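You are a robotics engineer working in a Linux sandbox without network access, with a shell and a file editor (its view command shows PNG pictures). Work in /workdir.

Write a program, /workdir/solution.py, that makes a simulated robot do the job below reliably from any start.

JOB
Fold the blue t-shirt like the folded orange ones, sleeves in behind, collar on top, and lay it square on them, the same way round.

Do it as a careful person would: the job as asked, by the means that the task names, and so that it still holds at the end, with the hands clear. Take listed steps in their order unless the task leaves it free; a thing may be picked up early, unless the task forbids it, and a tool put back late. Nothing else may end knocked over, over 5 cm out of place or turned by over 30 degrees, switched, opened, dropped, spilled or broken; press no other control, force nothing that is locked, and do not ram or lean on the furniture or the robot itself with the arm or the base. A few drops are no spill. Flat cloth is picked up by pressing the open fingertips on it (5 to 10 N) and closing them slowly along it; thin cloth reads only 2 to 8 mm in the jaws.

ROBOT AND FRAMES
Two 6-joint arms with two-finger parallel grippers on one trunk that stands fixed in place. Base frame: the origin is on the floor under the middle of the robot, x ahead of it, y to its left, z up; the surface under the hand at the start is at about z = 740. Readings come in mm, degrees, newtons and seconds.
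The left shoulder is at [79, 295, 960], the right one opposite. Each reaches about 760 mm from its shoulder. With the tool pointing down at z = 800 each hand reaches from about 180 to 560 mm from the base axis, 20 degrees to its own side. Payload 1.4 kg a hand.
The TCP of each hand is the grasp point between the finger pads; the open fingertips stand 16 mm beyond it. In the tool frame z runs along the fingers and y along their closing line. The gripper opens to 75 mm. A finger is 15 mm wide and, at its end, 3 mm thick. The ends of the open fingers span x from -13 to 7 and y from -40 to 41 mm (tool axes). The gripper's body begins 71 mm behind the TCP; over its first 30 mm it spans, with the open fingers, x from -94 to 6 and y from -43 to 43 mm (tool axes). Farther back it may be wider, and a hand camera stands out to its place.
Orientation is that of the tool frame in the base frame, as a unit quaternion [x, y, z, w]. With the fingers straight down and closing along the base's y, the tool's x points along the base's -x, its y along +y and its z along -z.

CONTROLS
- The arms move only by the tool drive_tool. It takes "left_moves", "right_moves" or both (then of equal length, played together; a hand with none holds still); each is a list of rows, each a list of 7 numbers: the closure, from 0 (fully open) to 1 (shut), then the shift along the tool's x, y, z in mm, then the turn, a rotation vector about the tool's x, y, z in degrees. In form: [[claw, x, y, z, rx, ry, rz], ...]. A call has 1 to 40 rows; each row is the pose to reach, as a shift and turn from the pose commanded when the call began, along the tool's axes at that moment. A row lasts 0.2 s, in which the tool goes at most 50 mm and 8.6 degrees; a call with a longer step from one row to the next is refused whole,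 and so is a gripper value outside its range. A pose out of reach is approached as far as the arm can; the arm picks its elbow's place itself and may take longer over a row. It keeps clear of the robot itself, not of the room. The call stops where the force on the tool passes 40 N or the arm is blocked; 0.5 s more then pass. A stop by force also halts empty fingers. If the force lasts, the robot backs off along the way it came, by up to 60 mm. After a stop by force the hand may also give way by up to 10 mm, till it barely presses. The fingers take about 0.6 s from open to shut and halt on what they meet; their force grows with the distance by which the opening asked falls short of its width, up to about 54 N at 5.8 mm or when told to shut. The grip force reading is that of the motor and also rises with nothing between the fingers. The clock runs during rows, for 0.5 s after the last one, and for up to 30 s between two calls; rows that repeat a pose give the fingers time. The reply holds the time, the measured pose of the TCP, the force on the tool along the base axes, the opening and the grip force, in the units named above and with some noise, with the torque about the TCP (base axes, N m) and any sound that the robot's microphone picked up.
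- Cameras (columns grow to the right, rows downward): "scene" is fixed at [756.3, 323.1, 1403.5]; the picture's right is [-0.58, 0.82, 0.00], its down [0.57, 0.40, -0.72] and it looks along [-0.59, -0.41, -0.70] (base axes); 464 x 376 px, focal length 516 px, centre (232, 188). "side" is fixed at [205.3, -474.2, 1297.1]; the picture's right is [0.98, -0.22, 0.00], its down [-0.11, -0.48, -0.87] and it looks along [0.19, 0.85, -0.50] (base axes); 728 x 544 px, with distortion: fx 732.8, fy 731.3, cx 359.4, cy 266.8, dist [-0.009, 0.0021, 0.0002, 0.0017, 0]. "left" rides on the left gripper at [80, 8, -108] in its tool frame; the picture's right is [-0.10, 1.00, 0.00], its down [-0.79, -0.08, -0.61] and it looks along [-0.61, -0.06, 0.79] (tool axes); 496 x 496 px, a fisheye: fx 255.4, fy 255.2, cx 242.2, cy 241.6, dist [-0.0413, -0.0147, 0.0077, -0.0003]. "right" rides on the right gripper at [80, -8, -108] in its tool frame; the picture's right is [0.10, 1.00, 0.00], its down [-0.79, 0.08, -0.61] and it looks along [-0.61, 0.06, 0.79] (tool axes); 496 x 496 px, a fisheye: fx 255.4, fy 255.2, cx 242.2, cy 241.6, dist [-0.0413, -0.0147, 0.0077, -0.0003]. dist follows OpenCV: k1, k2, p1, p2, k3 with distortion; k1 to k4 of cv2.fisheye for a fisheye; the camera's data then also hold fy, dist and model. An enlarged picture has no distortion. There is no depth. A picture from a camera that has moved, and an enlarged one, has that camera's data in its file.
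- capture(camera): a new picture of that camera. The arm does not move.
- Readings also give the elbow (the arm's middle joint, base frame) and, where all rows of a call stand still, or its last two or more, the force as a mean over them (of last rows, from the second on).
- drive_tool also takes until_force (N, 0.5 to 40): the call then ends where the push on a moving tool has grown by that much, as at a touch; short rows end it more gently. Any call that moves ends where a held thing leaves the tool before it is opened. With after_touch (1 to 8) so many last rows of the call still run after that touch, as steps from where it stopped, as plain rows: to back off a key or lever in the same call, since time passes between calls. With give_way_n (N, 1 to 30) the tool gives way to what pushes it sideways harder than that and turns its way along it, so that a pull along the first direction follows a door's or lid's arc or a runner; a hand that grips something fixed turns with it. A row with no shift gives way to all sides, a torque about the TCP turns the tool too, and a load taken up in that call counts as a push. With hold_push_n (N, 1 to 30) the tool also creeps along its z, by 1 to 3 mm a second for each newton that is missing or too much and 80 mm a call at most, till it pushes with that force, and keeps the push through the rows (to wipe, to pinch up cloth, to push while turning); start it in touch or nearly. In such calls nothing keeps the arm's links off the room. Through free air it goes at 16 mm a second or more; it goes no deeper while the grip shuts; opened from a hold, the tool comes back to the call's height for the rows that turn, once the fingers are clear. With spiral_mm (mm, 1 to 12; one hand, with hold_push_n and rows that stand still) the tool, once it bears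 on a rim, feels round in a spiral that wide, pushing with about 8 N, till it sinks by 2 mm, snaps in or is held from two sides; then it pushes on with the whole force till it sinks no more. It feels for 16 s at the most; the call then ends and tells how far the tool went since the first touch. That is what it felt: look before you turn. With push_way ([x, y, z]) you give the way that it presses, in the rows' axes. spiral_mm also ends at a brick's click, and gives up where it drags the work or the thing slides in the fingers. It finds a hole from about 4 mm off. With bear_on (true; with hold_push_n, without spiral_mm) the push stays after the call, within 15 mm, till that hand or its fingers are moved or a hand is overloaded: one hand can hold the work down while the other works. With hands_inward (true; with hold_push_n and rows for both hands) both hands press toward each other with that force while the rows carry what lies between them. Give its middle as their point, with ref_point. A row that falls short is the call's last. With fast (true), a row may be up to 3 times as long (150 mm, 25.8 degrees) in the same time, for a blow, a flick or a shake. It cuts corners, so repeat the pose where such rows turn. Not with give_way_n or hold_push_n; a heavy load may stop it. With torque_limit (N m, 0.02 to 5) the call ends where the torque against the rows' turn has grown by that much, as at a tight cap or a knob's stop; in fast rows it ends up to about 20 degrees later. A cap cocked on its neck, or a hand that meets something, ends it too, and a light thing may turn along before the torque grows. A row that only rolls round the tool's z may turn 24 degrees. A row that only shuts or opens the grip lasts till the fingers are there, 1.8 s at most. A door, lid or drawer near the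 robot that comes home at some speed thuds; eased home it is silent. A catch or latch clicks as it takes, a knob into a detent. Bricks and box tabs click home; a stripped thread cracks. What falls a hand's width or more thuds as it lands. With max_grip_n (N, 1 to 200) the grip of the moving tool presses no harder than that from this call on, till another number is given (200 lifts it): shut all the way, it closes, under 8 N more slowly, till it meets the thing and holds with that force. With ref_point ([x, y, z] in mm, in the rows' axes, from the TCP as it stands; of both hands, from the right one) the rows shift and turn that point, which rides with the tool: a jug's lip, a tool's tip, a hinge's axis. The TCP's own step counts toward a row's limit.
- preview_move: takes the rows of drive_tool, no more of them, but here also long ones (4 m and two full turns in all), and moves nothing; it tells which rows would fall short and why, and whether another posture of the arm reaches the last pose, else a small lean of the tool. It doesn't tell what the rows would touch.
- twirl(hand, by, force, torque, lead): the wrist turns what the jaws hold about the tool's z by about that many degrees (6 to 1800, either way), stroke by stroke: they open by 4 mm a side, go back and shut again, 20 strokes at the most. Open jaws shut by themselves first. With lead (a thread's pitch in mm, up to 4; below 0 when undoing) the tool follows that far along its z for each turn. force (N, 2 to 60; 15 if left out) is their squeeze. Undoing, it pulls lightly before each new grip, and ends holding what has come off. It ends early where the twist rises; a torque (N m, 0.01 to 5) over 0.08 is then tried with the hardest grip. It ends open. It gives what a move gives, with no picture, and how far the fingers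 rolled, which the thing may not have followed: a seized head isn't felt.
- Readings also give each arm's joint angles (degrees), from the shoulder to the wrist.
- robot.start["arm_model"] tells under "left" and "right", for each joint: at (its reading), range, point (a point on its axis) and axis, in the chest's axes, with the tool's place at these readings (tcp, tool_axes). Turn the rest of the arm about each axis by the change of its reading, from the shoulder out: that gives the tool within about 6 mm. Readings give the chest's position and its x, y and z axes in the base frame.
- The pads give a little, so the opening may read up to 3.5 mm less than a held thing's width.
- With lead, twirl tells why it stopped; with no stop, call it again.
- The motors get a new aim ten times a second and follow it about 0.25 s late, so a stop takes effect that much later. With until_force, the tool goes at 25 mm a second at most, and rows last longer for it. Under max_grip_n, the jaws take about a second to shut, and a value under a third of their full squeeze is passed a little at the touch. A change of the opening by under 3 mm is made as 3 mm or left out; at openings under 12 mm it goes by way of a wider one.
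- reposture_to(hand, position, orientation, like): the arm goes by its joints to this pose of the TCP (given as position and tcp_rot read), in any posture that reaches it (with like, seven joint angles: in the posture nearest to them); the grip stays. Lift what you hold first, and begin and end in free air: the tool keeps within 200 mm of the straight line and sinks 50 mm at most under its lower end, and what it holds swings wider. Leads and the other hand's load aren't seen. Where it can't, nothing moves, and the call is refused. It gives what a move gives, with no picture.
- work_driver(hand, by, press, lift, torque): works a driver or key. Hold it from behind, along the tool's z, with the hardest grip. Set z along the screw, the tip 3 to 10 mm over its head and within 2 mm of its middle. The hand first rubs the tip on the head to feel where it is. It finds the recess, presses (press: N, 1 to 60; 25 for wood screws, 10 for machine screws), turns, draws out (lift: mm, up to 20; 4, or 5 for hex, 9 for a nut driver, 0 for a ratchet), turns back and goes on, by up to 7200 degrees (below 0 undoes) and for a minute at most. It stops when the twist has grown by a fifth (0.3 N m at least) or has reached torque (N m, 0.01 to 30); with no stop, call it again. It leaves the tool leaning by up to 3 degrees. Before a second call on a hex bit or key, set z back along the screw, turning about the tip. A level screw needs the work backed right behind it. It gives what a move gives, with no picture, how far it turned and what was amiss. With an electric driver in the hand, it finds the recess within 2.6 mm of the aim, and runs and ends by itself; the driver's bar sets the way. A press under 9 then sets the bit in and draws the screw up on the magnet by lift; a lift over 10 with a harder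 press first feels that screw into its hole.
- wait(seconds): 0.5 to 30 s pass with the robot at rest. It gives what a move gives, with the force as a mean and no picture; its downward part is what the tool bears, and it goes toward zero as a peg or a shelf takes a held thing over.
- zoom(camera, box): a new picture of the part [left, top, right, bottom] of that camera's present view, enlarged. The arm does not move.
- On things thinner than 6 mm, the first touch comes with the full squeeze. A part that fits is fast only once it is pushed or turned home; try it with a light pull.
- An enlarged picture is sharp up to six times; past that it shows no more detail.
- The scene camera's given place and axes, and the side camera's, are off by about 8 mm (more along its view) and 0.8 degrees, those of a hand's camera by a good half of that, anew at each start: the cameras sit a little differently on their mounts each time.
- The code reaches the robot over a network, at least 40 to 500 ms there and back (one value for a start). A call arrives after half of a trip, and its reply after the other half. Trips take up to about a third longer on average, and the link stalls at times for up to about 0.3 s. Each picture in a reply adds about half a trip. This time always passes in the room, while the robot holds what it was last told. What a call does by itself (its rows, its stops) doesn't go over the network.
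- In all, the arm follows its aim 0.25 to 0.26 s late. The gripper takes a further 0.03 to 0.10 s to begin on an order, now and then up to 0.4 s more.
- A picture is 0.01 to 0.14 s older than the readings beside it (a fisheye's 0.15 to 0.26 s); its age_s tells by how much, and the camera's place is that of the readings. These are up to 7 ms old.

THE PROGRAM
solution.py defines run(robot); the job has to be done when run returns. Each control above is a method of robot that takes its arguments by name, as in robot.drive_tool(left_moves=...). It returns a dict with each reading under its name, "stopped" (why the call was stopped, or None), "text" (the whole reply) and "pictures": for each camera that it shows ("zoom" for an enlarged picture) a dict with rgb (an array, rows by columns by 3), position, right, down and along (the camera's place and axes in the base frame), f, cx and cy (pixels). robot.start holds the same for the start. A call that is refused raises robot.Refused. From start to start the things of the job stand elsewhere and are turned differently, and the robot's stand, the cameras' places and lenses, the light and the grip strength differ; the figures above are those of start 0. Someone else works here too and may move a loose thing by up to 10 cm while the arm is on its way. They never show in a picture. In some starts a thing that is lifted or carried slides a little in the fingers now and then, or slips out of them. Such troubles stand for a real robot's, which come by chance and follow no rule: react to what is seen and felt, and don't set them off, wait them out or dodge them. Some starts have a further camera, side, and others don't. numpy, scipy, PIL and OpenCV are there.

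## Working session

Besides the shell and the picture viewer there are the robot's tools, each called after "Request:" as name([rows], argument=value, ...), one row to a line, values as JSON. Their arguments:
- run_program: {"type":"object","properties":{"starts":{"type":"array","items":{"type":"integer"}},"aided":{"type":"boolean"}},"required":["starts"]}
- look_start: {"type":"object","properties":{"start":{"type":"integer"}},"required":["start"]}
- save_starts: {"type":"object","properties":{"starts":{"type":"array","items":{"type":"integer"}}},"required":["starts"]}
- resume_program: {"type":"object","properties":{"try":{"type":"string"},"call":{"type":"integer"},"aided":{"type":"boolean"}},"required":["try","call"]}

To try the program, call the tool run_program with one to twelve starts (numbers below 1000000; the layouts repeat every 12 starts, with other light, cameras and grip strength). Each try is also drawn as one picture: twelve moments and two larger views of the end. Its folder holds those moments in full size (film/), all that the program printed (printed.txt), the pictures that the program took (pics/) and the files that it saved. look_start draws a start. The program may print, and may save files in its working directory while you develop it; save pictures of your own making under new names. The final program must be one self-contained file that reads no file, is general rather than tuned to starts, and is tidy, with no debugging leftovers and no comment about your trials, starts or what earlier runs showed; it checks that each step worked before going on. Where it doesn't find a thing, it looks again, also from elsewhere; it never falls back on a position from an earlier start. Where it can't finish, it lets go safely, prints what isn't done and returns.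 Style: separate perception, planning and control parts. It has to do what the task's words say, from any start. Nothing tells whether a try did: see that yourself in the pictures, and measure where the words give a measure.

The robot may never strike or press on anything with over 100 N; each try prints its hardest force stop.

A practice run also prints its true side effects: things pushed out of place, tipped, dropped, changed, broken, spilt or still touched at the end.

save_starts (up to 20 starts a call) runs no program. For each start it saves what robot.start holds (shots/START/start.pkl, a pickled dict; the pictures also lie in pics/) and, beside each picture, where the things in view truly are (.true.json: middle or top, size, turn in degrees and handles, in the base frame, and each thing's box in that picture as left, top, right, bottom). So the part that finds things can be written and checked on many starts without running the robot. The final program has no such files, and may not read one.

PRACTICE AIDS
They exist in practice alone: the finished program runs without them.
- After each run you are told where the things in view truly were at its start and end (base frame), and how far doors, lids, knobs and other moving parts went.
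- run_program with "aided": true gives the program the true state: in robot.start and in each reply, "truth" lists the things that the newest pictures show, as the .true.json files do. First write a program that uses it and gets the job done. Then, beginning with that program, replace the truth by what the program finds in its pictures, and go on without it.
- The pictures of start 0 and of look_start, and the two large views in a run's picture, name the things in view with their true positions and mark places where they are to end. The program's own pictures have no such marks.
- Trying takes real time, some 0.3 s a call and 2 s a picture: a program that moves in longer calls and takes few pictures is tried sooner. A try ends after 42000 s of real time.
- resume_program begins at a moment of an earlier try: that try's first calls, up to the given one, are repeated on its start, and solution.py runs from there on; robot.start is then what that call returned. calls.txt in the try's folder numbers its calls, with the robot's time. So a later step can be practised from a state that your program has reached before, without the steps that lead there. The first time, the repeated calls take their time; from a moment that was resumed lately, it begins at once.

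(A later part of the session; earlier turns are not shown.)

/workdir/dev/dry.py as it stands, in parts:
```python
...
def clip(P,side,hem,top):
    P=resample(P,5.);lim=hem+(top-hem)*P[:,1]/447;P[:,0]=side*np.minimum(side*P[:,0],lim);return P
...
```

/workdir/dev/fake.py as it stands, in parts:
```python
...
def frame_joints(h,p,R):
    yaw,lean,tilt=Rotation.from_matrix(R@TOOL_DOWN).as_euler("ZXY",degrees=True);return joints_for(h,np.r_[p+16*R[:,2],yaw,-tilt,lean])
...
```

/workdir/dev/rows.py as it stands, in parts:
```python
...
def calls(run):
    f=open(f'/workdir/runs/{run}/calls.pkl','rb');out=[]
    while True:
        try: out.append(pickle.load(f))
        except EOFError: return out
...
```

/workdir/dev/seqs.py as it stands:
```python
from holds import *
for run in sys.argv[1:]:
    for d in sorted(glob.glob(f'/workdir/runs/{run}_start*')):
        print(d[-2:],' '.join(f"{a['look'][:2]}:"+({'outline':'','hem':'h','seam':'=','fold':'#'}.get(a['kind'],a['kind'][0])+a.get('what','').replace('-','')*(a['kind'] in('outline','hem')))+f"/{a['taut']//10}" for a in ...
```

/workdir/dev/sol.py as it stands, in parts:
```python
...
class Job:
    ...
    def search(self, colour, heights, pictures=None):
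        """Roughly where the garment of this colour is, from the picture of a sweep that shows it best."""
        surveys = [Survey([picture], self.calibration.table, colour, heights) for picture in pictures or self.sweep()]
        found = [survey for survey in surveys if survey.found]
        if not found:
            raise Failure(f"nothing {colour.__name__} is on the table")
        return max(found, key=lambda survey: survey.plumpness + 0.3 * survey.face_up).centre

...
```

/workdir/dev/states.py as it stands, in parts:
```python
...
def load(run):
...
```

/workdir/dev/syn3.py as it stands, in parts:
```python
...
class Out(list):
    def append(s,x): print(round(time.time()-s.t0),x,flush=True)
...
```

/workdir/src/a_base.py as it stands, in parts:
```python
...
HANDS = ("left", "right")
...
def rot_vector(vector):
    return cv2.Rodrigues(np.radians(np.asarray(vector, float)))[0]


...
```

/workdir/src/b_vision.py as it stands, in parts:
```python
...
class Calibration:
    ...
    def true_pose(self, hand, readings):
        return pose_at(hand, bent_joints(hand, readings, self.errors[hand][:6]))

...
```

View /tmp/m.png

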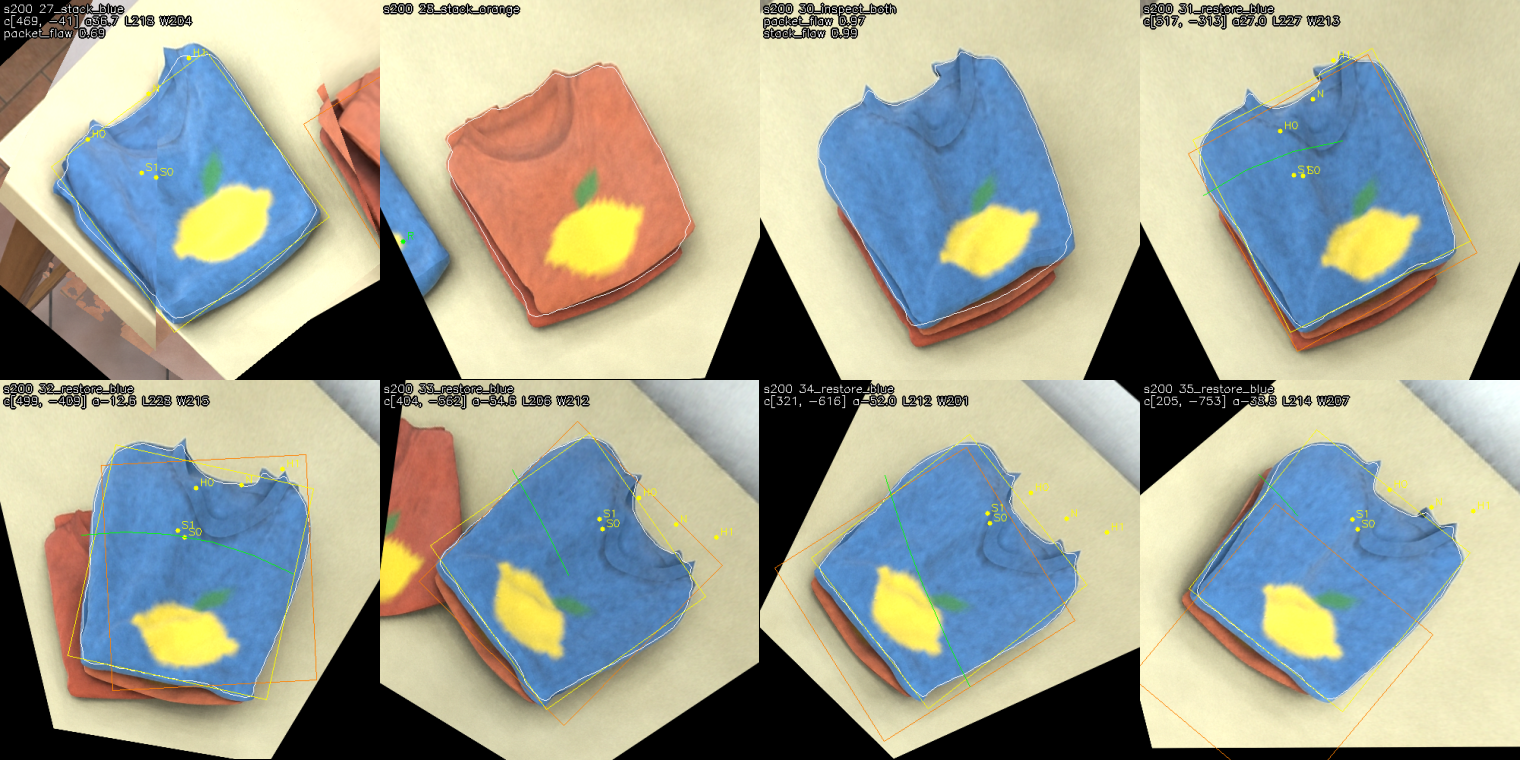

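```bash
cd /workdir; cat dev/rows.py dev/dbg.py; grep -n "def yielding" -A22 src/a_base.py; grep -n "def true_pose" -B8 -A12 src/b_vision.py; grep -n "FORCE" src/*.py | head
```

```text
"""rows.py run call : true poses commanded in that drive call"""
import sys;sys.path.insert(0,'/workdir/dev')
from fake import *
import glob
def calls(run):
    f=open(f'/workdir/runs/{run}/calls.pkl','rb');out=[]
    while True:
        try: out.append(pickle.load(f))
        except EOFError: return out
if __name__=='__main__':
    run=sys.argv[1];C=pickle.load(open(sorted(glob.glob(f'/workdir/runs/{run}/state*'))[0],'rb'))['calibration'];cs=[c for c in calls(run) if c[1]=='drive_tool']
    for (n0,_,_,r0),(n,_,kw,r) in zip(cs,cs[1:]):
        if str(n) not in sys.argv[2:]: continue
        print('call',n,kw.get('fast'),r['stopped'])
        for i in range(len(kw['left_moves'])):
            P=[]
            for h in HANDS:
                R0=Rotation.from_quat(r0[h+'_tcp_rot']).as_matrix();row=kw[h+'_moves'][i];P.append(C.true_pose(h,frame_joints(h,r0[h+'_position']+R0@row[1:4],R0@rot_vector(row[4:]))))
            print(i+1,np.round(P[0]),np.round(P[1]),'gap',round(norm(P[0][:3]-P[1][:3])),round(bearing(P[0][:2]-P[1][:2])))
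        P=[C.true_pose(h,np.delete(r[h+'_joint angles'],2)) for h in HANDS];print('end',np.round(P[0]),np.round(P[1]),round(norm(P[0][:3]-P[1][:3])))
"""development wrapper: logs every call and saves pictures"""
import sys,os,time,pickle,traceback
sys.path.insert(0,'/workdir/dev')
import numpy as np
np.set_printoptions(precision=1,suppress=True,linewidth=200)
LOG=None
def log(*a):
    global LOG
    if LOG is None: LOG=open('log.txt','a')
    print(*a,file=LOG,flush=True)
def start_no(): return int(os.getcwd().split('start')[-1].split('_')[0])
def blue(truth):
    for t in truth or []:
        if t['name'].startswith('blue'): return t
class Spy:
    def __init__(s,robot):
        s.r=robot;s.start=robot.start;s.Refused=robot.Refused;s.n=0;s.last=robot.start;s.truth=robot.start.get('truth');s.t0=time.time();s.tag='';s.seen=[]
    def __getattr__(s,name):
        def call(**kw):
            t=time.time();r=getattr(s.r,name)(**kw);s.n+=1
            if name=='preview_move':
                if 'every row' not in r['text']: log('PREVIEW',r['text'])
                return r
            s.seen=r.get('truth') or s.seen
            if blue(r.get('truth')): s.truth=r['truth']
            if name in('capture','zoom'):
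                log(f"#{s.n} {name} {kw['camera']} real={time.time()-t:.0f}")
            else:
                if 'time_s' in r: s.last=r
                pickle.dump((s.n,name,kw,{k:v for k,v in r.items() if k!='pictures'}),open('calls.pkl','ab'))
                n=max([len(v) for k,v in kw.items() if k.endswith('_moves')]+[0])
                log(f"#{s.n} {name} t={r.get('time_s')} real={time.time()-t:.0f}/{time.time()-s.t0:.0f} rows={n}",{k:v for k,v in kw.items() if not k.endswith('_moves')} or '',
                    *[f"{h[0].upper()} {np.round(r[h+'_position']).astype(int).tolist()} F{np.round(r[h+'_force']).astype(int).tolist()} w{r[h+'_grip_width']}" for h in('left','right') if h+'_position' in r],r.get('stopped') or '')
                extra=[l for l in r['text'].split('\n') if l and not l.startswith(('left_','right_','time_s','chest','left joints','right joints','truth'))]
                if extra: log('    TEXT',' | '.join(extra)[:400])
            return r
        return call
def draw(S,name,marks=(),polys=(),half=380):
    """top view mosaic: robot at the bottom, its left on the left"""
    import cv2,sol
    c=S.centre if S.found else np.array([450,50.]);g=sol.Grid(c-half,c+half,1.5);best=np.full(g.shape,-1e9);im=np.zeros((*g.shape,3),np.float32)
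    for p in S.pictures:
        px=g.pixels(p,sol.CLOTH_Z);ok=sol.sample(~sol.grow(sol.shrink(p.robot(),2),4),px)>.9
        w=np.where(ok,-sol.norm(g.points-p.position[:2])*(1 if p.fisheye is not None else .5),-1e8);u=w>best;im[u]=sol.sample(p.rgb,px)[u];best[u]=w[u]
    im=np.clip(im*1.25,0,255).astype(np.uint8)[...,::-1].copy()
    T=lambda P:(g.shape[0]-1-g.to_cells(P)[...,::-1]).astype(np.int32)
    im=im.transpose(1,0,2)[::-1,::-1].copy()
    if S.found: cv2.polylines(im,[T(S.outline)],True,(255,255,255),1)
    for P in polys: cv2.polylines(im,[T(np.asarray(P))],True,(0,0,255),1)
    for p,t,col in marks:
        q=tuple(map(int,T(np.asarray(p)[:2])));cv2.circle(im,q,4,col,-1);cv2.putText(im,t,(q[0]+5,q[1]-3),0,.5,col,1)
    if name: cv2.imwrite(name,im)
    return im
174:def yielding(hand, q, force):
175-    """By how much the soft joints must be overdriven for the fingertips to exert this force (N, base axes)."""
176-    points, axes = arm_chain(hand, q)
177-    pitch = axes[..., 0, :, 1]
178-    turns = np.stack([0 * pitch, pitch, pitch, pitch, SIDE[hand] * axes[..., 3, :, 0],
179-                      -SIDE[hand] * axes[..., 4, :, 2]], -2)
180-    levers = points[..., 4:, :] - points[..., [0, 0, 1, 2, 3, 3], :]
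181-    return np.degrees((np.cross(levers, force) * turns).sum(-1) / 1000.0 / JOINT_STIFFNESS)
235-        self.mounts = {}
236-        for hand in HANDS:
237-            data = start["pictures"][hand]
238-            axes = Rotation.from_quat(start[hand + "_tcp_rot"]).as_matrix()
239-            lens = Rotation.from_matrix(np.stack([data["right"], data["down"], data["along"]], 1))
240-            seat = axes.T @ (data["position"] - np.array(start[hand + "_position"])) - [0, 0, FINGERTIP]
241-            self.mounts[hand] = seat, axes.T @ lens.as_matrix()
242-
243:    def true_pose(self, hand, readings):
244-        return pose_at(hand, bent_joints(hand, readings, self.errors[hand][:6]))
245-
246-    def readings_for(self, hand, joints):
247-        """The motor readings at which the links truly stand at these joint angles."""
248-        return 2 * joints - bent_joints(hand, joints, self.errors[hand][:6])
249-
250-    def camera_pose(self, hand, readings, errors=None):
251-        errors = self.errors[hand] if errors is None else errors
252-        position, axes = tool_frame(hand, bent_joints(hand, readings, errors[:6]))
253-        seat, lens = self.mounts[hand]
254-        return position + axes @ (seat + errors[6:9]), axes @ lens @ rot_vector(errors[9:])
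255-
src/d_plan.py:17:PINCH_FORCE, FIRM_FORCE, DRAG_FORCE = 7.0, 9.5, 13.0
src/d_plan.py:126:        (free, balls), (pressed, pressed_balls) = self.room(hand, poses), self.room(hand, poses, PINCH_FORCE)
src/d_plan.py:185:    return Reach(space, hand, poses_for, 0.0 if height else PINCH_FORCE)
src/e_legs.py:111:        route.jaws(poses, width, share * PINCH_FORCE)
src/e_legs.py:129:        route.jaws(poses, width * (1 - step / 4), PINCH_FORCE + 0.5 * (step % 2))
src/e_legs.py:138:        route.jaws(HANDS, 0.0, FIRM_FORCE)
src/e_legs.py:139:        route.jaws(hands, share * WIDE, FIRM_FORCE)
src/e_legs.py:247:    for push, share in ((FIRM_FORCE, 0.0), (DRAG_FORCE, 0.0), (DRAG_FORCE, 0.0), (DRAG_FORCE, 0.5), (DRAG_FORCE, 1.0)):
src/e_legs.py:253:    route.jaws([hand], OPENING, DRAG_FORCE)
src/e_legs.py:256:        route.jaws([hand], OPENING, share * DRAG_FORCE)
```

```bash
cd /workdir/dev; cat > fric.py <<'E'
"per-joint dead band from commanded vs measured joints, and the tip height that it predicts in each push"
import sys;from rows import *
def chain(run):
    cs=[c for c in calls(run) if c[1]=='drive_tool'];out=[];aim=None;prev=None
    for n,_,kw,r in cs:
        read={h:(np.array(r[h+'_position'],float),Rotation.from_quat(r[h+'_tcp_rot']).as_matrix()) for h in HANDS}
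        if aim is None:
            st=pickle.load(open(sorted(glob.glob(f'/workdir/runs/{run}/state*'))[0],'rb'));n0=int(sorted(glob.glob(f'/workdir/runs/{run}/state*'))[0].split('state_')[1][:3])
            if n<=n0: continue
            aim=dict(zip(HANDS,st['aims']))
        path={h:[(aim[h][0]+aim[h][1]@row[1:4],aim[h][1]@rot_vector(row[4:])) for row in kw[h+'_moves']] for h in HANDS}
        out.append((n,{h:np.array([frame_joints(h,*p) for p in path[h]]) for h in HANDS},{h:np.delete(r[h+'_joint angles'],2) for h in HANDS},r))
        aim=read if r['stopped'] or 'out of reach' in r['text'] else {h:path[h][-1] for h in HANDS}
    return st['calibration'],out
if __name__=='__main__':
  for run in sys.argv[1:]:
    C,cs=chain(run)
    for h in HANDS:
        E=np.array([m[h]-q[h][-1] for n,q,m,r in cs if r[h+'_position'][2]>850 and r[h+'_grip_width']>30 and not r['stopped']])
        print(run,h,len(E),'p5',np.round(np.percentile(E,5,axis=0),2).tolist(),'p95',np.round(np.percentile(E,95,axis=0),2).tolist())
E
python3 fric.py 048_start200 048_start188 048_start191 048_start197 048_start208; grep -n JOINT_STIFF ../src/a_base.py
```

```text
048_start200 left 82 p5 [-1.11, -0.75, -0.84, -0.97, -0.95, -1.29] p95 [0.44, 0.52, 1.48, 0.61, 0.51, 0.31]
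048_start200 right 54 p5 [-0.96, -0.99, -0.89, -1.02, -1.33, -0.84] p95 [0.9, 0.86, 0.9, 0.6, 0.6, 0.8]
048_start188 left 96 p5 [-0.75, -0.88, -1.1, -0.96, -0.74, -0.93] p95 [0.28, 0.55, 1.48, 0.47, 0.42, 0.33]
048_start188 right 69 p5 [-1.32, -0.73, -0.83, -0.99, -0.79, -0.94] p95 [1.29, 0.72, 1.06, 0.61, 1.01, 1.16]
048_start191 left 99 p5 [-0.77, -0.69, -0.53, -0.79, -0.79, -0.6] p95 [0.62, 0.57, 1.17, 0.27, 0.38, 0.81]
048_start191 right 107 p5 [-0.76, -0.55, -0.7, -0.88, -0.54, -0.65] p95 [0.68, 0.68, 1.02, 0.34, 0.47, 0.65]
048_start197 left 118 p5 [-0.79, -0.99, -0.16, -1.04, -0.74, -0.65] p95 [0.41, 0.49, 1.25, 0.19, 0.38, 0.39]
048_start197 right 148 p5 [-0.47, -0.71, -0.79, -0.85, -0.38, -0.52] p95 [0.84, 0.66, 1.06, 0.34, 0.49, 0.74]
048_start208 left 96 p5 [-1.72, -2.82, -1.13, -2.27, -0.82, -0.67] p95 [1.22, 0.39, 2.79, 0.14, 2.11, 1.41]
048_start208 right 87 p5 [-1.14, -1.22, -1.46, -1.05, -0.66, -0.36] p95 [1.17, 0.73, 2.67, 1.54, 1.17, 2.07]
88:JOINT_STIFFNESS = np.array([80.0, 80.0, 80.0, 10.0, 10.0, 10.0])  # N m per radian
181:    return np.degrees((np.cross(levers, force) * turns).sum(-1) / 1000.0 / JOINT_STIFFNESS)
```

```bash
cd /workdir/dev; cat > fric2.py <<'E'
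from fric import *
import re
for run in sys.argv[1:]:
    C,cs=chain(run);L=open(f'/workdir/runs/{run}/log.txt').read().split('\n');by={n:(q,m,r) for n,q,m,r in cs}
    band={}
    for h in HANDS:
        E=np.array([m[h]-q[h][-1] for n,q,m,r in cs if r[h+'_position'][2]>850 and r[h+'_grip_width']>30 and not r['stopped']])
        band[h]=np.percentile(E,12,axis=0),np.percentile(E,88,axis=0)
    out=[]
    for i,l in enumerate(L):
        if l.startswith('>> shove Pusher'):
            h=re.search(r"hand='(\w+)'",l)[1];ns=[int(x.split()[0][1:]) for x in L[i+1:i+5] if x.startswith('#') and 'drive' in x][:2]
            if len(ns)<2 or ns[1] not in by: continue
            q=by[ns[0]][1][h].copy();z0=C.true_pose(h,q)[2];zs=[]
            for c in by[ns[1]][0][h][:-5]:
                q=np.clip(q,c+band[h][0],c+band[h][1]);zs.append(C.true_pose(h,q)[2]-z0)
            if len(zs)>4: out.append(f"{ns[1]}{h[0]} l{re.search(r'lean=(\d+)',l)[1]} z0 {z0-740:.0f} [{min(zs[3:]):.0f},{max(zs[3:]):.0f}]")
    print(run,'; '.join(out))
E
python3 fric2.py 048_start{200,188,191,197,208,185,209,180,181,182}
```

```text
048_start200 228r l10 z0 7 [0,6]; 244r l0 z0 6 [0,5]; 272r l0 z0 -2 [0,0]; 286r l0 z0 3 [0,3]; 304r l10 z0 -1 [2,6]; 334r l10 z0 -4 [3,5]; 342r l0 z0 16 [-3,1]; 350r l22 z0 2 [-0,1]; 358r l0 z0 -2 [-0,1]; 366r l0 z0 -1 [2,4]; 374r l0 z0 -0 [-0,0]; 382r l0 z0 -0 [-0,0]; 390r l22 z0 -1 [3,6]
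048_start188 348r l10 z0 10 [0,3]; 364r l10 z0 10 [-0,2]; 380r l10 z0 8 [-0,-0]; 394r l0 z0 7 [-0,2]; 422r l0 z0 0 [1,2]; 436r l0 z0 1 [0,2]; 450r l22 z0 3 [-1,-1]; 480r l0 z0 3 [-0,1]; 488r l0 z0 4 [0,1]; 496r l0 z0 2 [0,1]; 512r l0 z0 2 [1,1]; 522r l0 z0 2 [0,1]
048_start191 306r l22 z0 -7 [3,5]; 320r l0 z0 -7 [-0,-0]; 334r l0 z0 -6 [3,3]; 376l l33 z0 -8 [2,4]; 384l l33 z0 -7 [2,4]; 608r l0 z0 -6 [-0,2]; 662r l0 z0 -5 [-0,1]; 670l l33 z0 -7 [2,4]; 678l l33 z0 -8 [2,4]; 686l l22 z0 -8 [3,4]; 694r l10 z0 -3 [2,3]
048_start197 38l l22 z0 -7 [3,4]; 52l l22 z0 -8 [3,4]; 66r l22 z0 1 [2,2]; 288r l0 z0 6 [1,3]; 296r l10 z0 -1 [4,4]; 366l l33 z0 -8 [4,4]; 392l l33 z0 -9 [3,4]; 418l l33 z0 -8 [3,4]; 840r l22 z0 -1 [2,2]; 856l l0 z0 -1 [2,3]
048_start208 514r l0 z0 16 [-2,-2]; 528r l0 z0 10 [1,2]; 542r l0 z0 4 [2,2]; 556r l0 z0 6 [2,2]; 570r l0 z0 4 [2,3]; 600r l0 z0 3 [1,2]; 608r l0 z0 3 [3,3]; 624r l0 z0 5 [3,3]
048_start185 52l l33 z0 -10 [3,5]; 758r l33 z0 -1 [1,1]; 766l l0 z0 -6 [2,3]
048_start209 38l l22 z0 -5 [3,4]; 52l l22 z0 -3 [3,4]; 66r l22 z0 1 [0,5]; 80r l22 z0 1 [4,5]; 290r l10 z0 4 [1,4]; 298r l10 z0 -1 [1,3]
048_start180 184r l0 z0 -5 [-0,-0]; 226r l10 z0 -3 [-0,1]; 234r l22 z0 -4 [-0,0]
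048_start181 490r l0 z0 -0 [-0,0]; 522r l0 z0 1 [-0,-0]
048_start182 150r l0 z0 -6 [1,3]; 180r l0 z0 -7 [1,1]
```

```bash
cd /workdir/dev; cat > dl.py <<'E'
"all lays on the pile: before, how, after"
import sys,re,glob,numpy as np
num=lambda s:np.array([float(x) for x in re.findall(r'-?\d+\.?\d*',s)])
I=lambda a:','.join(str(int(round(x))) for x in a)
def fl(l):
    m=re.match(r">> \w+ ([\d.]+) w (\[.*?\]) bounds (\[\[.*?\]\]) out (-?\d+) fill ([\d.]+) print (\[.*?\]) crease (\d+)",l);b=num(m[3])
    return f'{m[1]} w{I(num(m[2]))} {b[2]-b[0]:.0f}x{b[3]-b[1]:.0f} o{m[4]} p{I(num(m[6]))}'
for run in sys.argv[1:]:
  for d in sorted(glob.glob(f'/workdir/runs/{run}*')):
    L=[l for l in open(d+'/log.txt') if l.startswith('>>')]
    for i,l in enumerate(L):
        if not l.startswith('>> pile lay'): continue
        b=[x for x in L[:i] if x.startswith('>> packet_flaw')][-1];p=[x for x in L[:i] if x.startswith('>> pinch')][-1];st=[x for x in L[:i] if x.startswith('>> STEP')][-1].split()[2]
        s=[x for x in L[i:i+3] if x.startswith('>> lay start')];a=[x for x in L[i:i+22] if x.startswith('>> packet_flaw')];sf=[x for x in L[i:i+26] if x.startswith('>> stack_flaw')]
        if not s or not a: continue
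        v=num(s[0]);pl=num(l);pp=num(p)
        print(d[14:].replace('start',''),st[0],fl(b),'| gap',int(pl[3]),'th',I(10*pp[[7,15]]),'sk',I(v[16:18]),'toe',I(v[14:16]),'got',I(v[[4,10]]-v[12:14]),'held',I(v[12:14]),'|',fl(a[0]),sf[0].split()[2] if sf else '')
E
python3 dl.py 038 040 042 043 048; grep -n "def packet_flaw" -A32 ../src/c_tshirt.py
```

```text
038_73 s 0.73 w192,198,200,215,215 239x216 o8 p-34,-12 | gap 133 th 64,84 sk 19,6 toe 7,20 got 19,4 held 31,41 | 0.95 w196,201,221,234,219 251x233 o9 p-50,-11 0.81
038_78 s 1.0 w199,199,201,206,205 245x209 o8 p-39,10 | gap 134 th 43,71 sk 16,14 toe 5,7 got 40,-1 held 25,46 | 0.8 w191,199,212,225,221 246x226 o10 p-59,15 0.76
038_81 s 0.88 w192,194,200,206,209 245x209 o8 p-39,10 | gap 131 th 70,50 sk 20,10 toe 1,11 got 16,13 held 29,42 | 0.82 w190,204,217,228,220 229x232 o11 p-42,13 0.6
038_82 s 0.66 w194,205,214,220,221 237x224 o10 p-45,14 | gap 138 th 74,53 sk 20,11 toe 7,16 got 30,-6 held 30,41 | 0.72 w188,205,209,219,212 236x220 o7 p-54,16 0.47
040_84 s 0.74 w216,222,228,218,181 248x229 o7 p-57,-19 | gap 155 th 60,60 sk 16,14 toe 0,0 got 25,-1 held 20,41 | 1.35 w207,215,237,242,221 247x242 o14 p-71,-19 
040_85 s 1.08 w188,184,189,197,209 248x207 o14 p-34,-6 | gap 120 th 75,61 sk 15,10 toe 8,13 got 14,3 held 36,42 | 0.68 w190,195,208,218,218 235x218 o6 p-45,0 0.39
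040_87 s 1.18 w200,205,214,227,202 241x230 o18 p-36,14 | gap 139 th 61,80 sk 26,14 toe 0,7 got 21,8 held 19,47 | 0.85 w201,215,224,235,208 233x235 o9 p-47,10 0.5
040_90 s 0.57 w207,220,223,223,219 233x229 o7 p-45,2 | gap 161 th 68,60 sk 22,18 toe 0,0 got 61,0 held -1,35 | 1.41 w205,212,224,244,232 239x245 o15 p-59,13 
040_93 s 1.22 w187,181,189,198,185 236x201 o7 p-38,-17 | gap 114 th 83,67 sk 18,12 toe 6,11 got 9,13 held 41,42 | 0.9 w190,199,212,225,208 235x224 o8 p-52,-19 0.98
040_94 s 0.91 w192,197,201,210,215 235x211 o7 p-38,-9 | gap 131 th 66,59 sk 18,8 toe 7,17 got 40,-11 held 25,46 | 0.73 w188,200,213,220,222 234x222 o7 p-45,-2 0.96
040_95 s 0.6 w184,200,212,215,217 232x217 o5 p-42,-12 | gap 131 th 65,53 sk 19,6 toe 9,21 got 15,19 held 25,46 | 1.29 w192,204,227,244,225 232x242 o10 p-53,-5 
042_120 s 1.25 w181,206,222,232,191 247x231 o19 p-39,-21 | gap 139 th 85,85 sk 17,8 toe 11,21 got 30,9 held 20,46 | 0.63 w190,200,211,219,214 241x218 o6 p-40,-7 0.3
042_121 s 0.64 w195,205,210,205,205 249x212 o5 p-36,-6 | gap 140 th 65,67 sk 17,8 toe 15,25 got 26,9 held 24,41 | 0.54 w194,207,212,222,221 242x222 o7 p-42,-3 0.49
042_122 s 1.07 w180,185,182,193,194 244x196 o7 p-43,-14 | gap 125 th 60,68 sk 20,10 toe 8,19 got 14,10 held 36,40 | 0.93 w179,196,203,224,226 240x227 o13 p-59,-22 0.73
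042_126 s 1.02 w189,194,199,194,182 252x198 o4 p-42,-19 | gap 134 th 59,65 sk 17,9 toe 11,19 got 40,4 held 30,41 | 0.63 w196,201,209,220,220 242x221 o8 p-59,-14 0.19
042_127 s 0.72 w188,192,197,200,206 250x206 o9 p-34,2 | gap 129 th 67,65 sk 20,10 toe 10,20 got 14,19 held 41,31 | 1.05 w185,190,203,211,217 242x221 o16 p-41,4 
042_127 i 1.05 w185,190,203,211,217 242x221 o16 p-41,4 | gap 131 th 67,62 sk 14,11 toe 21,24 got 20,25 held 45,25 | 1.03 w188,195,208,218,220 241x224 o15 p-59,6 0.43
042_127 i 1.03 w188,195,208,218,220 241x224 o15 p-59,6 | gap 128 th 70,60 sk 15,10 toe 23,28 got 24,25 held 46,25 | 0.96 w187,198,216,220,201 245x223 o14 p-76,5 0.43
042_131 s 1.1 w182,184,185,184,181 244x190 o4 p-40,6 | gap 124 th 69,88 sk 15,0 toe 12,27 got 20,29 held 20,46 | 0.69 w193,209,212,217,212 243x222 o10 p-56,4 0.66
042_140 s 0.75 w200,200,214,220,206 238x221 o9 p-53,-16 | gap 136 th 76,76 sk 8,11 toe 29,25 got 34,10 held 41,25 | 1.16 w193,213,233,243,206 241x242 o15 p-65,-16 
043_147 s 0.74 w182,184,199,212,204 248x210 o11 p-47,5 | gap 124 th 65,61 sk 20,5 toe 13,28 got 20,14 held 30,46 | 0.7 w188,204,221,225,222 245x226 o8 p-58,7 0.59
043_149 s 1.11 w182,177,193,209,189 245x208 o17 p-45,-1 | gap 130 th 83,78 sk 12,18 toe 21,15 got 23,9 held 37,41 | 0.78 w177,190,200,211,192 238x211 o9 p-47,-6 0.66
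043_152 s 0.77 w181,198,203,205,206 238x212 o8 p-60,-1 | gap 130 th 68,56 sk 9,5 toe 24,27 got 28,5 held 42,25 | 1.0 w187,206,221,231,213 244x230 o10 p-77,-3 0.64
043_153 s 1.01 w188,218,231,218,190 258x229 o7 p-48,-25 | gap 145 th 78,81 sk 15,10 toe 21,26 got 26,24 held 19,41 | 0.92 w191,207,219,222,206 245x221 o5 p-55,-23 0.35
043_154 s 0.93 w185,189,204,219,203 233x215 o14 p-30,-7 | gap 123 th 67,70 sk 19,10 toe 12,20 got 29,-7 held 36,42 | 0.69 w178,191,200,212,212 231x213 o9 p-46,3 0.49
043_164 s 1.13 w185,196,199,206,187 245x216 o17 p-57,5 | gap 130 th 69,66 sk 9,16 toe 26,18 got 28,11 held 47,24 | 0.85 w196,203,214,218,202 247x220 o6 p-73,4 0.39
048_180 s 0.67 w182,194,207,207,207 244x209 o6 p-38,-2 | gap 127 th 66,62 sk 17,8 toe 16,25 got 20,14 held 25,46 | 1.03 w188,204,218,232,227 242x235 o12 p-52,2 0.55
048_180 i 0.97 w188,204,218,232,227 242x235 o12 p-52,2 | gap 141 th 59,62 sk 13,11 toe 28,30 got 30,30 held 45,20 | 0.85 w192,212,225,226,205 236x230 o11 p-61,0 0.55
048_181 s 0.69 w199,197,212,219,203 250x217 o9 p-44,7 | gap 132 th 66,68 sk 19,5 toe 16,30 got 19,3 held 31,42 | 0.64 w196,216,225,227,218 241x226 o4 p-56,8 0.85
048_182 s 1.04 w189,192,191,189,194 252x196 o6 p-26,-7 | gap 135 th 62,83 sk 18,13 toe 10,15 got 25,10 held 25,45 | 0.82 w188,193,203,212,218 246x217 o10 p-46,-4 0.4
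048_185 s 0.72 w197,209,221,233,220 240x234 o10 p-62,6 | gap 142 th 64,68 sk 18,8 toe 24,30 got 25,15 held 40,25 | 0.78 w198,209,223,228,209 243x229 o11 p-71,3 0.77
048_188 s 0.83 w184,194,206,216,223 235x224 o16 p-43,15 | gap 132 th 66,62 sk 2,13 toe 30,24 got 29,10 held 46,20 | 0.76 w187,200,213,219,220 247x223 o9 p-70,16 0.66
048_191 s 0.98 w184,181,197,202,165 260x203 o12 p-50,9 | gap 122 th 61,84 sk 17,12 toe 12,18 got 19,24 held 36,41 | 1.26 w192,208,223,233,207 248x235 o19 p-60,10 
048_191 i 0.91 w192,208,223,233,207 248x235 o19 p-60,10 | gap 145 th 63,87 sk 13,12 toe 25,26 got 27,30 held 18,45 | 1.64 w198,227,246,243,219 246x249 o12 p-68,6 
048_191 s 0.53 w192,186,194,205,196 237x203 o6 p-41,5 | gap 127 th 68,34 sk 18,7 toe 13,24 got 13,25 held 47,25 | 1.21 w196,210,222,235,242 231x240 o11 p-55,9 
048_191 i 0.87 w196,210,222,235,242 231x240 o11 p-55,9 | gap 156 th 70,84 sk 15,16 toe 28,27 got 27,26 held 43,19 | 1.65 w201,221,241,246,214 247x250 o13 p-70,9 
048_191 i 1.32 w201,221,241,246,214 247x250 o13 p-70,9 | gap 151 th 61,61 sk 10,15 toe 30,27 got 30,26 held 40,19 | 1.9 w199,230,251,241,204 248x255 o21 p-79,12 
048_196 s 0.8 w187,202,208,201,205 239x210 o4 p-40,-1 | gap 145 th 67,61 sk 11,24 toe 21,9 got 24,11 held 46,19 | 0.98 w197,207,219,232,224 263x231 o11 p-65,0 1.27
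048_196 i 0.98 w197,207,219,232,224 263x231 o11 p-65,0 | gap 145 th 78,78 sk 13,17 toe 27,23 got 29,22 held 46,18 | 1.27 w197,210,217,230,199 260x229 o15 p-84,2 
048_196 i 1.27 w197,210,217,230,199 260x229 o15 p-84,2 | gap 147 th 87,75 sk 9,19 toe 30,20 got 33,22 held 42,18 | 1.88 w193,215,230,227,187 270x235 o16 p-99,2 
048_197 s 0.66 w201,205,207,221,225 232x223 o13 p-42,-4 | gap 145 th 70,72 sk 17,7 toe 20,30 got 21,-12 held 24,42 | 1.89 w202,217,238,251,250 237x261 o19 p-60,9 
048_197 s 0.83 w192,192,206,221,207 243x223 o20 p-34,-2 | gap 139 th 72,72 sk 19,6 toe 16,29 got 16,3 held 29,42 | 0.67 w201,205,215,224,222 234x225 o7 p-43,-1 0.6
048_200 s 0.69 w192,200,208,214,216 232x216 o7 p-57,-11 | gap 141 th 66,63 sk 13,16 toe 20,17 got 24,11 held 46,24 | 0.97 w195,211,214,228,206 243x225 o9 p-76,-8 0.99
048_208 s 0.65 w199,212,217,225,212 248x228 o7 p-49,-1 | gap 156 th 79,89 sk 17,11 toe 23,29 got 29,25 held 41,20 | 1.0 w205,215,227,234,191 256x232 o11 p-72,7 0.98
048_209 s 0.43 w188,189,196,196,192 235x197 o4 p-52,4 | gap 124 th 65,73 sk 24,7 toe 5,22 got 5,-7 held 35,42 | 0.72 w192,212,217,219,211 241x220 o6 p-63,2 0.23
175:def packet_flaw(survey, packet, pile, mended=0.0):
176-    """Likewise for the folded shirt: its size against the pile's, what juts out or is missing, its print's place, creases."""
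177-    size = np.ptp(survey.bounds(packet), axis=0)
178-    return max(*(abs(size - [pile.length, pile.width]) - [0, mended]) / 24, (packet.outside(survey.outline).max() - mended) / 15,
179-               (1 - survey.area / size.prod()) / 0.15, *abs(packet.local(survey.print_centre) - [-52, 0]) / 25,
180-               survey.crease_area(packet.point(packet.length / 2, 0)) / 400)
181-
182-
183-def stack_flaw(survey, pile):
184-    """Likewise for how the folded shirt's edges lie to those of the pile."""
185-    return abs(survey.bounds(pile) - pile.bounds).max() / 22
```

```bash
cd /workdir/dev; sed -n 1,30p ../src/c_tshirt.py; grep -n "def strip_flaw" -A12 ../src/c_tshirt.py; grep -n "HEM_FOLD, TOP_FOLD =" sol04*.py; python3 endg.py 048 | cut -c1-260 | head -70
```

```text
# The shirt spread out, in its own axes: u runs across it, v from the hem to the collar.
HEM_CORNER, ARMPIT, CUFF, SLEEVE_TIP = (170.0, 0.0), (177.0, 278.0), (219.0, 286.0), (262.0, 368.0)
SHOULDER, COLLAR_SIDE, NAPE, PRINT = (186.0, 427.0), (55.0, 478.0), (18.0, 464.0), (0.0, 307.0)
HALF_SHIRT = np.array([HEM_CORNER, ARMPIT, CUFF, SLEEVE_TIP, SHOULDER, COLLAR_SIDE, NAPE])
SHIRT = np.vstack([HALF_SHIRT, HALF_SHIRT[::-1] * [-1, 1]])
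PRINT_AREA = 6700.0
SHIRT_MIDDLE = np.array([0.0, 240.0])


def filled(grid, *polygons):
    image = np.zeros(grid.shape, np.uint8)
    for polygon in polygons:
        cv2.fillPoly(image, [np.round(grid.to_cells(polygon) * 16).astype(np.int32)], 1, shift=4)
    return image > 0


@dataclass
class Spread:
    """The shirt lying flat, its middle at `origin` and its collar toward `angle`."""
    origin: np.ndarray
    angle: float
    score: float = 0.0

    @property
    def up(self):
        return heading(self.angle)

    @property
166:def strip_flaw(survey, strip):
167-    """How far the shirt with both sides folded in is from being straight and even; one is as much as will do."""
168-    middles, across = [strip.point(share * strip.length, 0) for share in (-0.42, 0.0, 0.4)], left_of(strip.along)
169-    sides = np.array([middle + survey.shape.stretch(middle, across)[:, None] * across for middle in middles])
170-    misses = abs(norm(sides[:, 1] - sides[:, 0]) - [197, 183, 187]) * survey.borne(sides).all(1)
171-    return max(abs(strip.length - 467) / 38, *misses / [28, 16, 26],
172-               strip.outside(survey.outline).max() / 24, abs(strip.local(survey.print_centre)[1]) / 25)
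173-
174-
175-def packet_flaw(survey, packet, pile, mended=0.0):
176-    """Likewise for the folded shirt: its size against the pile's, what juts out or is missing, its print's place, creases."""
177-    size = np.ptp(survey.bounds(packet), axis=0)
178-    return max(*(abs(size - [pile.length, pile.width]) - [0, mended]) / 24, (packet.outside(survey.outline).max() - mended) / 15,
sol040.py:1538:HEM_FOLD, TOP_FOLD = 102.0, 97.0
sol042.py:1602:HEM_FOLD, TOP_FOLD = 101.0, 95.0
sol043.py:1622:HEM_FOLD, TOP_FOLD = 101.0, 95.0
sol048.py:1656:HEM_FOLD, TOP_FOLD = 101.0, 95.0

48_180 f1 -7.0 -1.0 STRIP 0.59 L466 [207 191 177 175 177] p-1 P8.6/6.6 t28,32 s-5,-10 PACK 0.69 L238 [181 195 206 212 209] c0 P6.6/6.2 t16,25 s17,8 FINAL 1.03 L241 [188 204 218 232 227] c6 FINAL 0.97 L241 [188 204 218 232 227] c6 P5.9/6.2 t28,30 s13,11 FINAL 0
48_181 f1 10.0 2.0 STRIP 0.4 L474 [196 189 181 180 182] p-4 P6.6/6.6 t18,21 s20,10 PACK 2.3 L241 [190 208 222 225 177] c919
48_181 f1 -13.0 1.0 STRIP 0.62 L467 [201 186 193 196 198] p5 P6.6/6.4 t28,28 s-5,-5 PACK 0.7 L248 [202 200 214 222 202] c0 P6.6/6.8 t16,30 s19,5 FINAL 0.64 L241 [196 216 225 227 218] c38 sq 0.85
48_182 f1 9.0 3.0 STRIP 0.65 L473 [198 185 175 175 180] p-1 P6.0/7.3 t22,22 s5,5 PACK 0.96 L250 [194 195 193 192 194] c6 P6.2/8.3 t10,15 s18,13 FINAL 0.82 L247 [188 193 203 212 218] c0 sq 0.4
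48_185 f1 -11.0 -2.0 STRIP 1.12 L463 [203 178 171 170 174] p5
48_185 f1 -23.0 12.0 STRIP 0.61 L468 [209 194 190 189 197] p3 P7.3/6.2 t28,32 s-5,-10 PACK 0.69 L238 [196 208 219 229 222] c88 P6.4/6.8 t24,30 s18,8 FINAL 0.78 L240 [198 209 223 228 209] c131 sq 0.77
48_188 f1 7.0 8.0 STRIP 0.64 L461 [198 183 185 182 195] p16 P1.6 tow 0.82 L469 [197 186 186 181 194] P6.2/6.6 t32,24 s-10,0 PACK 0.82 L234 [183 194 207 215 225] c19 P6.6/6.2 t30,24 s2,13 FINAL 0.76 L247 [187 200 213 219 220] c194 sq 0.66
48_191 f1 -2.0 5.0 STRIP 0.52 L469 [197 190 185 178 180] p6 P6.5/7.8 t28,28 s-5,-5 PACK 1.03 L259 [186 186 202 207 168] c94 P6.1/8.4 t12,18 s17,12 FINAL 1.26 L247 [192 208 223 233 207] c100 FINAL 0.91 L247 [192 208 223 233 207] c100 P6.3/8.7 t25,26 s13,12 FINA
48_191 f1 -2.0 -12.0 STRIP 0.63 L466 [203 187 180 180 184] p6 P7.0/6.5 t24,32 s0,-10 PACK 0.59 L238 [193 189 197 209 199] c0 P6.8/3.4 t13,24 s18,7 FINAL 1.21 L230 [196 210 222 235 242] c0 FINAL 0.87 L230 [196 210 222 235 242] c0 P7.0/8.4 t28,27 s15,16 FINAL 1.
48_196 f1 12.0 -14.0 STRIP 0.44 L475 [205 193 190 188 145] p2 P6.4/6.7 t24,24 s0,0 PACK 0.78 L239 [189 205 208 200 207] c6 P6.7/6.1 t21,9 s11,24 FINAL 0.98 L259 [197 207 219 232 224] c25 sq 1.27 FINAL 0.98 L259 [197 207 219 232 224] c25 P7.8/7.8 t27,23 s13,17 
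48_197 f1 -22.0 -17.0 STRIP 0.98 L467 [219 201 196 189 193] p-6 P2.4 tow 0.94 L470 [215 199 198 193 190] P7.0/5.5 t22,28 s5,-5 PACK 0.68 L229 [203 205 208 221 225] c50 P7.0/7.2 t20,30 s17,7 FINAL 1.89 L234 [202 217 238 251 250] c162 FINAL 1.56 L234 [202 217 23
48_197 f1 -19.0 -4.0 STRIP 1.04 L456 [222 197 190 189 187] p-6 P6.7/6.7 t28,32 s-5,-10 PACK 0.85 L242 [193 195 207 223 206] c0 P7.2/7.2 t16,29 s19,6 FINAL 0.67 L233 [201 205 215 224 222] c0 sq 0.6
48_200 f1 -11.0 5.0 STRIP 0.47 L476 [206 193 186 178 180] p-10 P6.9/6.9 t32,28 s-10,-5 PACK 0.72 L233 [190 200 207 211 203] c88 P6.6/6.3 t20,17 s13,16 FINAL 0.97 L243 [195 211 214 228 206] c219 sq 0.99
48_208 f1 -7.0 -11.0 STRIP 0.67 L465 [212 196 190 187 143] p7 P6.6/6.9 t28,32 s-5,-10 PACK 1.98 L243 [196 214 231 241 217] c794
48_208 f1 1.0 -14.0 STRIP 1.0 L470 [216 191 190 183 181] p7
48_208 f1 5.0 -14.0 STRIP 0.65 L472 [203 187 181 184 125] p2 P5.6/5.9 t28,28 s-5,-5 PACK 0.67 L249 [194 210 218 228 212] c206 P7.9/8.9 t23,29 s17,11 FINAL 1.0 L252 [205 215 227 234 191] c238 sq 0.98
48_209 f1 5.0 1.0 STRIP 0.46 L472 [200 190 185 185 192] p3 P6.8/6.5 t24,24 s0,0 PACK 0.44 L233 [188 189 199 196 193] c0 P6.5/7.3 t5,22 s24,7 FINAL 0.72 L237 [192 212 217 219 211] c175 sq 0.23
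```

```bash
cd /workdir/dev; python3 seqs.py 048 | cut -c1-900; grep -n "def sloping" -A14 ../src/d_plan.py; grep -n "class Reach" -A32 ../src/d_plan.py
```

```text
80 02:H0S1/14 03:S0x/43 04:S0S1/48 05:hH0H1/26 06:=/35 07:=/42 08:#/44
81 02:H0S1/15 03:H1S0/35 04:hH1x/18 05:hNS0/16 06:hH0H1/25 07:=/33 08:=/38 09:#/43 10:#/45 11:#/44 12:=/42 13:#/44 14:=/42 15:#/44 18:H0H1/24 19:H1S1/13 20:S1x/21 21:H0S1/35 22:=/43 23:#/44 24:=/40 25:#/44 26:=/39 27:#/43
82 02:H0S1/39 03:NS1/28 04:hH0H1/15 05:=/35 06:#/45
84 02:H0x/0 03:H0x/26 04:xx/38 05:H0S0/33 06:S1x/22 07:H0S1/21 08:hH1S0/30 09:=/31 10:xx/38 11:H1S0/41 12:H1S1/45 13:S0S1/42 14:hH0H1/32 15:=/31 16:=/37 17:=/42 18:#/44 19:hNS0/24 20:xx/35 21:=/42 22:#/41 23:=/47 24:S1x/30 25:S0x/31 26:S1x/32 27:xx/41 28:=/46 29:=/43 30:=/44 31:Nx/49 32:S0x/41 33:Nx/40 34:S1x/29
85 08:H0S1/42 09:S0S1/50 10:hH0H1/31 11:=/37 12:H0S1/38 13:=/38 14:#/46 15:#/45 16:=/43 17:=/45 18:#/44 20:H1N/44 21:H0S1/31 22:H1x/32 23:H0x/28 24:hH1x/26 25:S1x/30 26:hxx/26 27:hS1x/27 28:xx/32 29:S1x/23 30:xx/27 31:S1x/22 32:Nx/37 33:S0x/46 34:Nx/46 35:S1x/42 36:NS0/17 37:hH0H1/21 38:=/34 39:=/44 40:#/43 43:#/44
88 03:S1x/21 04:H1x/27 05:H0S1/38 06:H0S0/45 07:H0x/38 08:H0S0/44 09:S1x/17 10:hH1S0/30 11:=/27 12:hH1x/25 13:hH0N/31 14:=/38 15:#/43 17:#/44
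91 02:H0S1/39 03:NS0/31 04:hH1S0/17 05:H0S1/37 06:H0S0/49 07:S0S1/46 08:hH0H1/28 09:=/33 10:hH0H1/27 11:S0x/29 12:H0S1/19 13:H1S0/34 14:=/42 15:#/44 35:S1x/25 36:H0S1/33 37:S0S1/49 38:hH0H1/31 39:=/31 40:hH1x/27 41:S1x/28 42:hH0H1/29 43:=/35 44:#/42
96 02:H0S1/41 03:S0S1/45 04:hH0H1/33 05:=/38 06:#/44 36:S1x/37 37:H1S1/28 38:NS0/18 39:S0S1/47 40:S0S1/45 41:NS0/34 42:xx/33 43:S1x/32 44:hNS0/24 45:hS0x/31 46:S1x/39 47:S0x/25 48:NS1/14 49:Nx/46 50:=/43 51:H0S0/41 52:NS1/33 53:H1x/45 54:hNS0/23 55:hH0S1/26 56:=/0 57:=/38
97 08:H0S1/40 09:S0S1/43 10:hH0H1/26 11:=/34 12:=/41 15:#/45 53:S0x/0 54:S0x/36 55:hxx/0 56:hxx/33 57:hxx/33 58:S0S1/46 59:H0S0/53 60:H1S0/27 62:S0x/38 63:H1S1/43 64:S0S1/45 65:hH0H1/26 66:=/33 67:=/40 70:#/42
00 04:Nx/20 05:NS0/31 06:hH1x/21 07:=/32 08:#/36 09:H1S0/35 10:=/39 11:=/42 12:#/43
08 02:H0S1/41 03:S0S1/48 04:hH0H1/31 05:=/35 06:#/44 09:xx/26 10:H1x/47 11:H1N/44 12:H0S1/40 13:hH0H1/25 14:=/34 15:=/37 16:=/42 17:#/42 18:#/45 19:#/44 20:=/46 21:#/46 23:H1N/45 24:=/44 25:=/46 26:#/44 27:#/45 28:#/43
09 10:H0S1/39 11:S0x/30 12:hH0H1/32 13:=/33 14:=/43 15:#/44
51:def sloping(hand, points, yaws, slopes, share):
52-    """Poses whose fingers slope away from the shoulder."""
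53-    off = np.radians(outward(hand, points) - yaws)
54-    tilts = slopes * (np.cos(off) if share else 1.0)
55-    return np.stack(np.broadcast_arrays(*np.moveaxis(points, -1, 0), yaws, tilts, share * slopes * np.sin(off)), -1)
56-
57-
58-@dataclass
59-class Stance:
60-    """Poses of a hand at one place, with what each costs and the balls round the arm as it touches and as it presses."""
61-    poses: np.ndarray
62-    costs: np.ndarray
63-    balls: np.ndarray
64-
65-
153:class Reach:
154-    """A table of the room that an arm has, by place and direction, in the best of some poses."""
155-
156-    GRID, STEP = Grid((-210, -1020), (840, 1050), 30.0), 15.0
157-
158-    def __init__(self, space, hand, poses_for, push=0.0):
159-        ways = np.arange(0.0, 360.0 + self.STEP, self.STEP)
160-        near = abs(norm(self.GRID.points - shoulder(hand)[:2]) - 480) < 350
161-        self.table = np.full((*self.GRID.shape, len(ways)), -30.0)
162-        for poses in poses_for(self.GRID.points[near][:, None], ways):
163-            self.table[near] = np.maximum(self.table[near], space.room(hand, poses, push)[0].min(-1))
164-
165-    def cost(self, places, *ways):
166-        """Nothing where the arm has ample room in one of these directions, and much where it has none."""
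167-        cells = np.moveaxis(self.GRID.to_cells(np.atleast_2d(places)), -1, 0)[::-1]
168-        margin = np.max([ndimage.map_coordinates(self.table, np.broadcast_arrays(*cells, way % 360 / self.STEP),
169-                                                 order=1, mode="nearest") for way in ways], 0)
170-        return np.maximum(6 - margin, 0) / 5 + 1.5 * np.clip(2.5 - margin, 0, 12)
171-
172-
173-@functools.lru_cache(None)
174-def bare_space(calibration):
175-    return Space(calibration)
176-
177-
178-@functools.lru_cache(None)
179-def holding_reach(space, hand, height):
180-    """The reach, by yaw, of a hand that holds cloth at this height or pinches it on the table."""
181-    def poses_for(places, yaws):
182-        for slope in (0.0, 15.0, 30.0, 45.0, 60.0) if height < 100 else (40.0, 60.0, 80.0):
183-            yield sloping(hand, at_height(places, height), yaws, slope, lean_share(height))
184-
185-    return Reach(space, hand, poses_for, 0.0 if height else PINCH_FORCE)
```

```bash
cd /workdir/dev; cat folds.py | head -30; python3 folds.py 048 | cut -c1-220
```

```text
"all first long folds: hold, pull, outcome"
import sys,re,glob
rows=[]
for run in sys.argv[1:]:
  for d in sorted(glob.glob(f'/workdir/runs/{run}*')):
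    cur=None;st=int(d.split('start')[1])
    for l in open(d+'/log.txt'):
        w=l.split()
        if l.startswith('>> lie'): fit=w[3]
        if l.startswith('>> HOLD'):
            cur=None
            if w[2]=='fold' and ' None ' not in l: cur=[st%12 in(4,5,8),w[12],f"{run[1:]}_{st} fit{fit} g{w[10]} tr{re.search(r'lay .*?\] \S+ (-?\d+)',l)[1]}"]
        elif cur and l.startswith('>> taut'): cur[2]+=' ->'+w[-1]
        elif cur and 'PRINT flaws' in l:
            n=re.findall(r'-?\d+\.?\d*',l);rows.append((cur[0],cur[1],cur[2]+f' e{n[0]} p{n[1]} {float(n[-2]):.0f},{float(n[-1]):.0f}'));cur=None
for k in sorted({r[:2] for r in rows}): print('rotated, slack',k,'\n ',' | '.join(r[2] for r in rows if r[:2]==k))
rotated, slack (False, 'True') 
  48_180 fit986 g415 tr-364 ->441 e0.5 p0.2 -7,-1 | 48_181 fit547 g383 tr-364 ->439 e0.5 p1.1 -38,24 | 48_181 fit484 g392 tr364 ->456 e0.7 p2.4 -97,6 | 48_181 fit550 g419 tr-364 ->449 e0.5 p1.8 -61,-15 | 48_181 fit1013 g
rotated, slack (True, 'True') 
  48_184 fit701 g405 tr364 ->447 e4. p0.5 50,102 | 48_184 fit436 g365 tr364 ->416 e0.4 p1.5 -3,3 | 48_185 fit437 g422 tr-364 ->465 e0.5 p0.5 -3,-38 | 48_185 fit635 g421 tr347 ->453 e0.4 p0.2 -16,-21 | 48_185 fit552 g404 
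```

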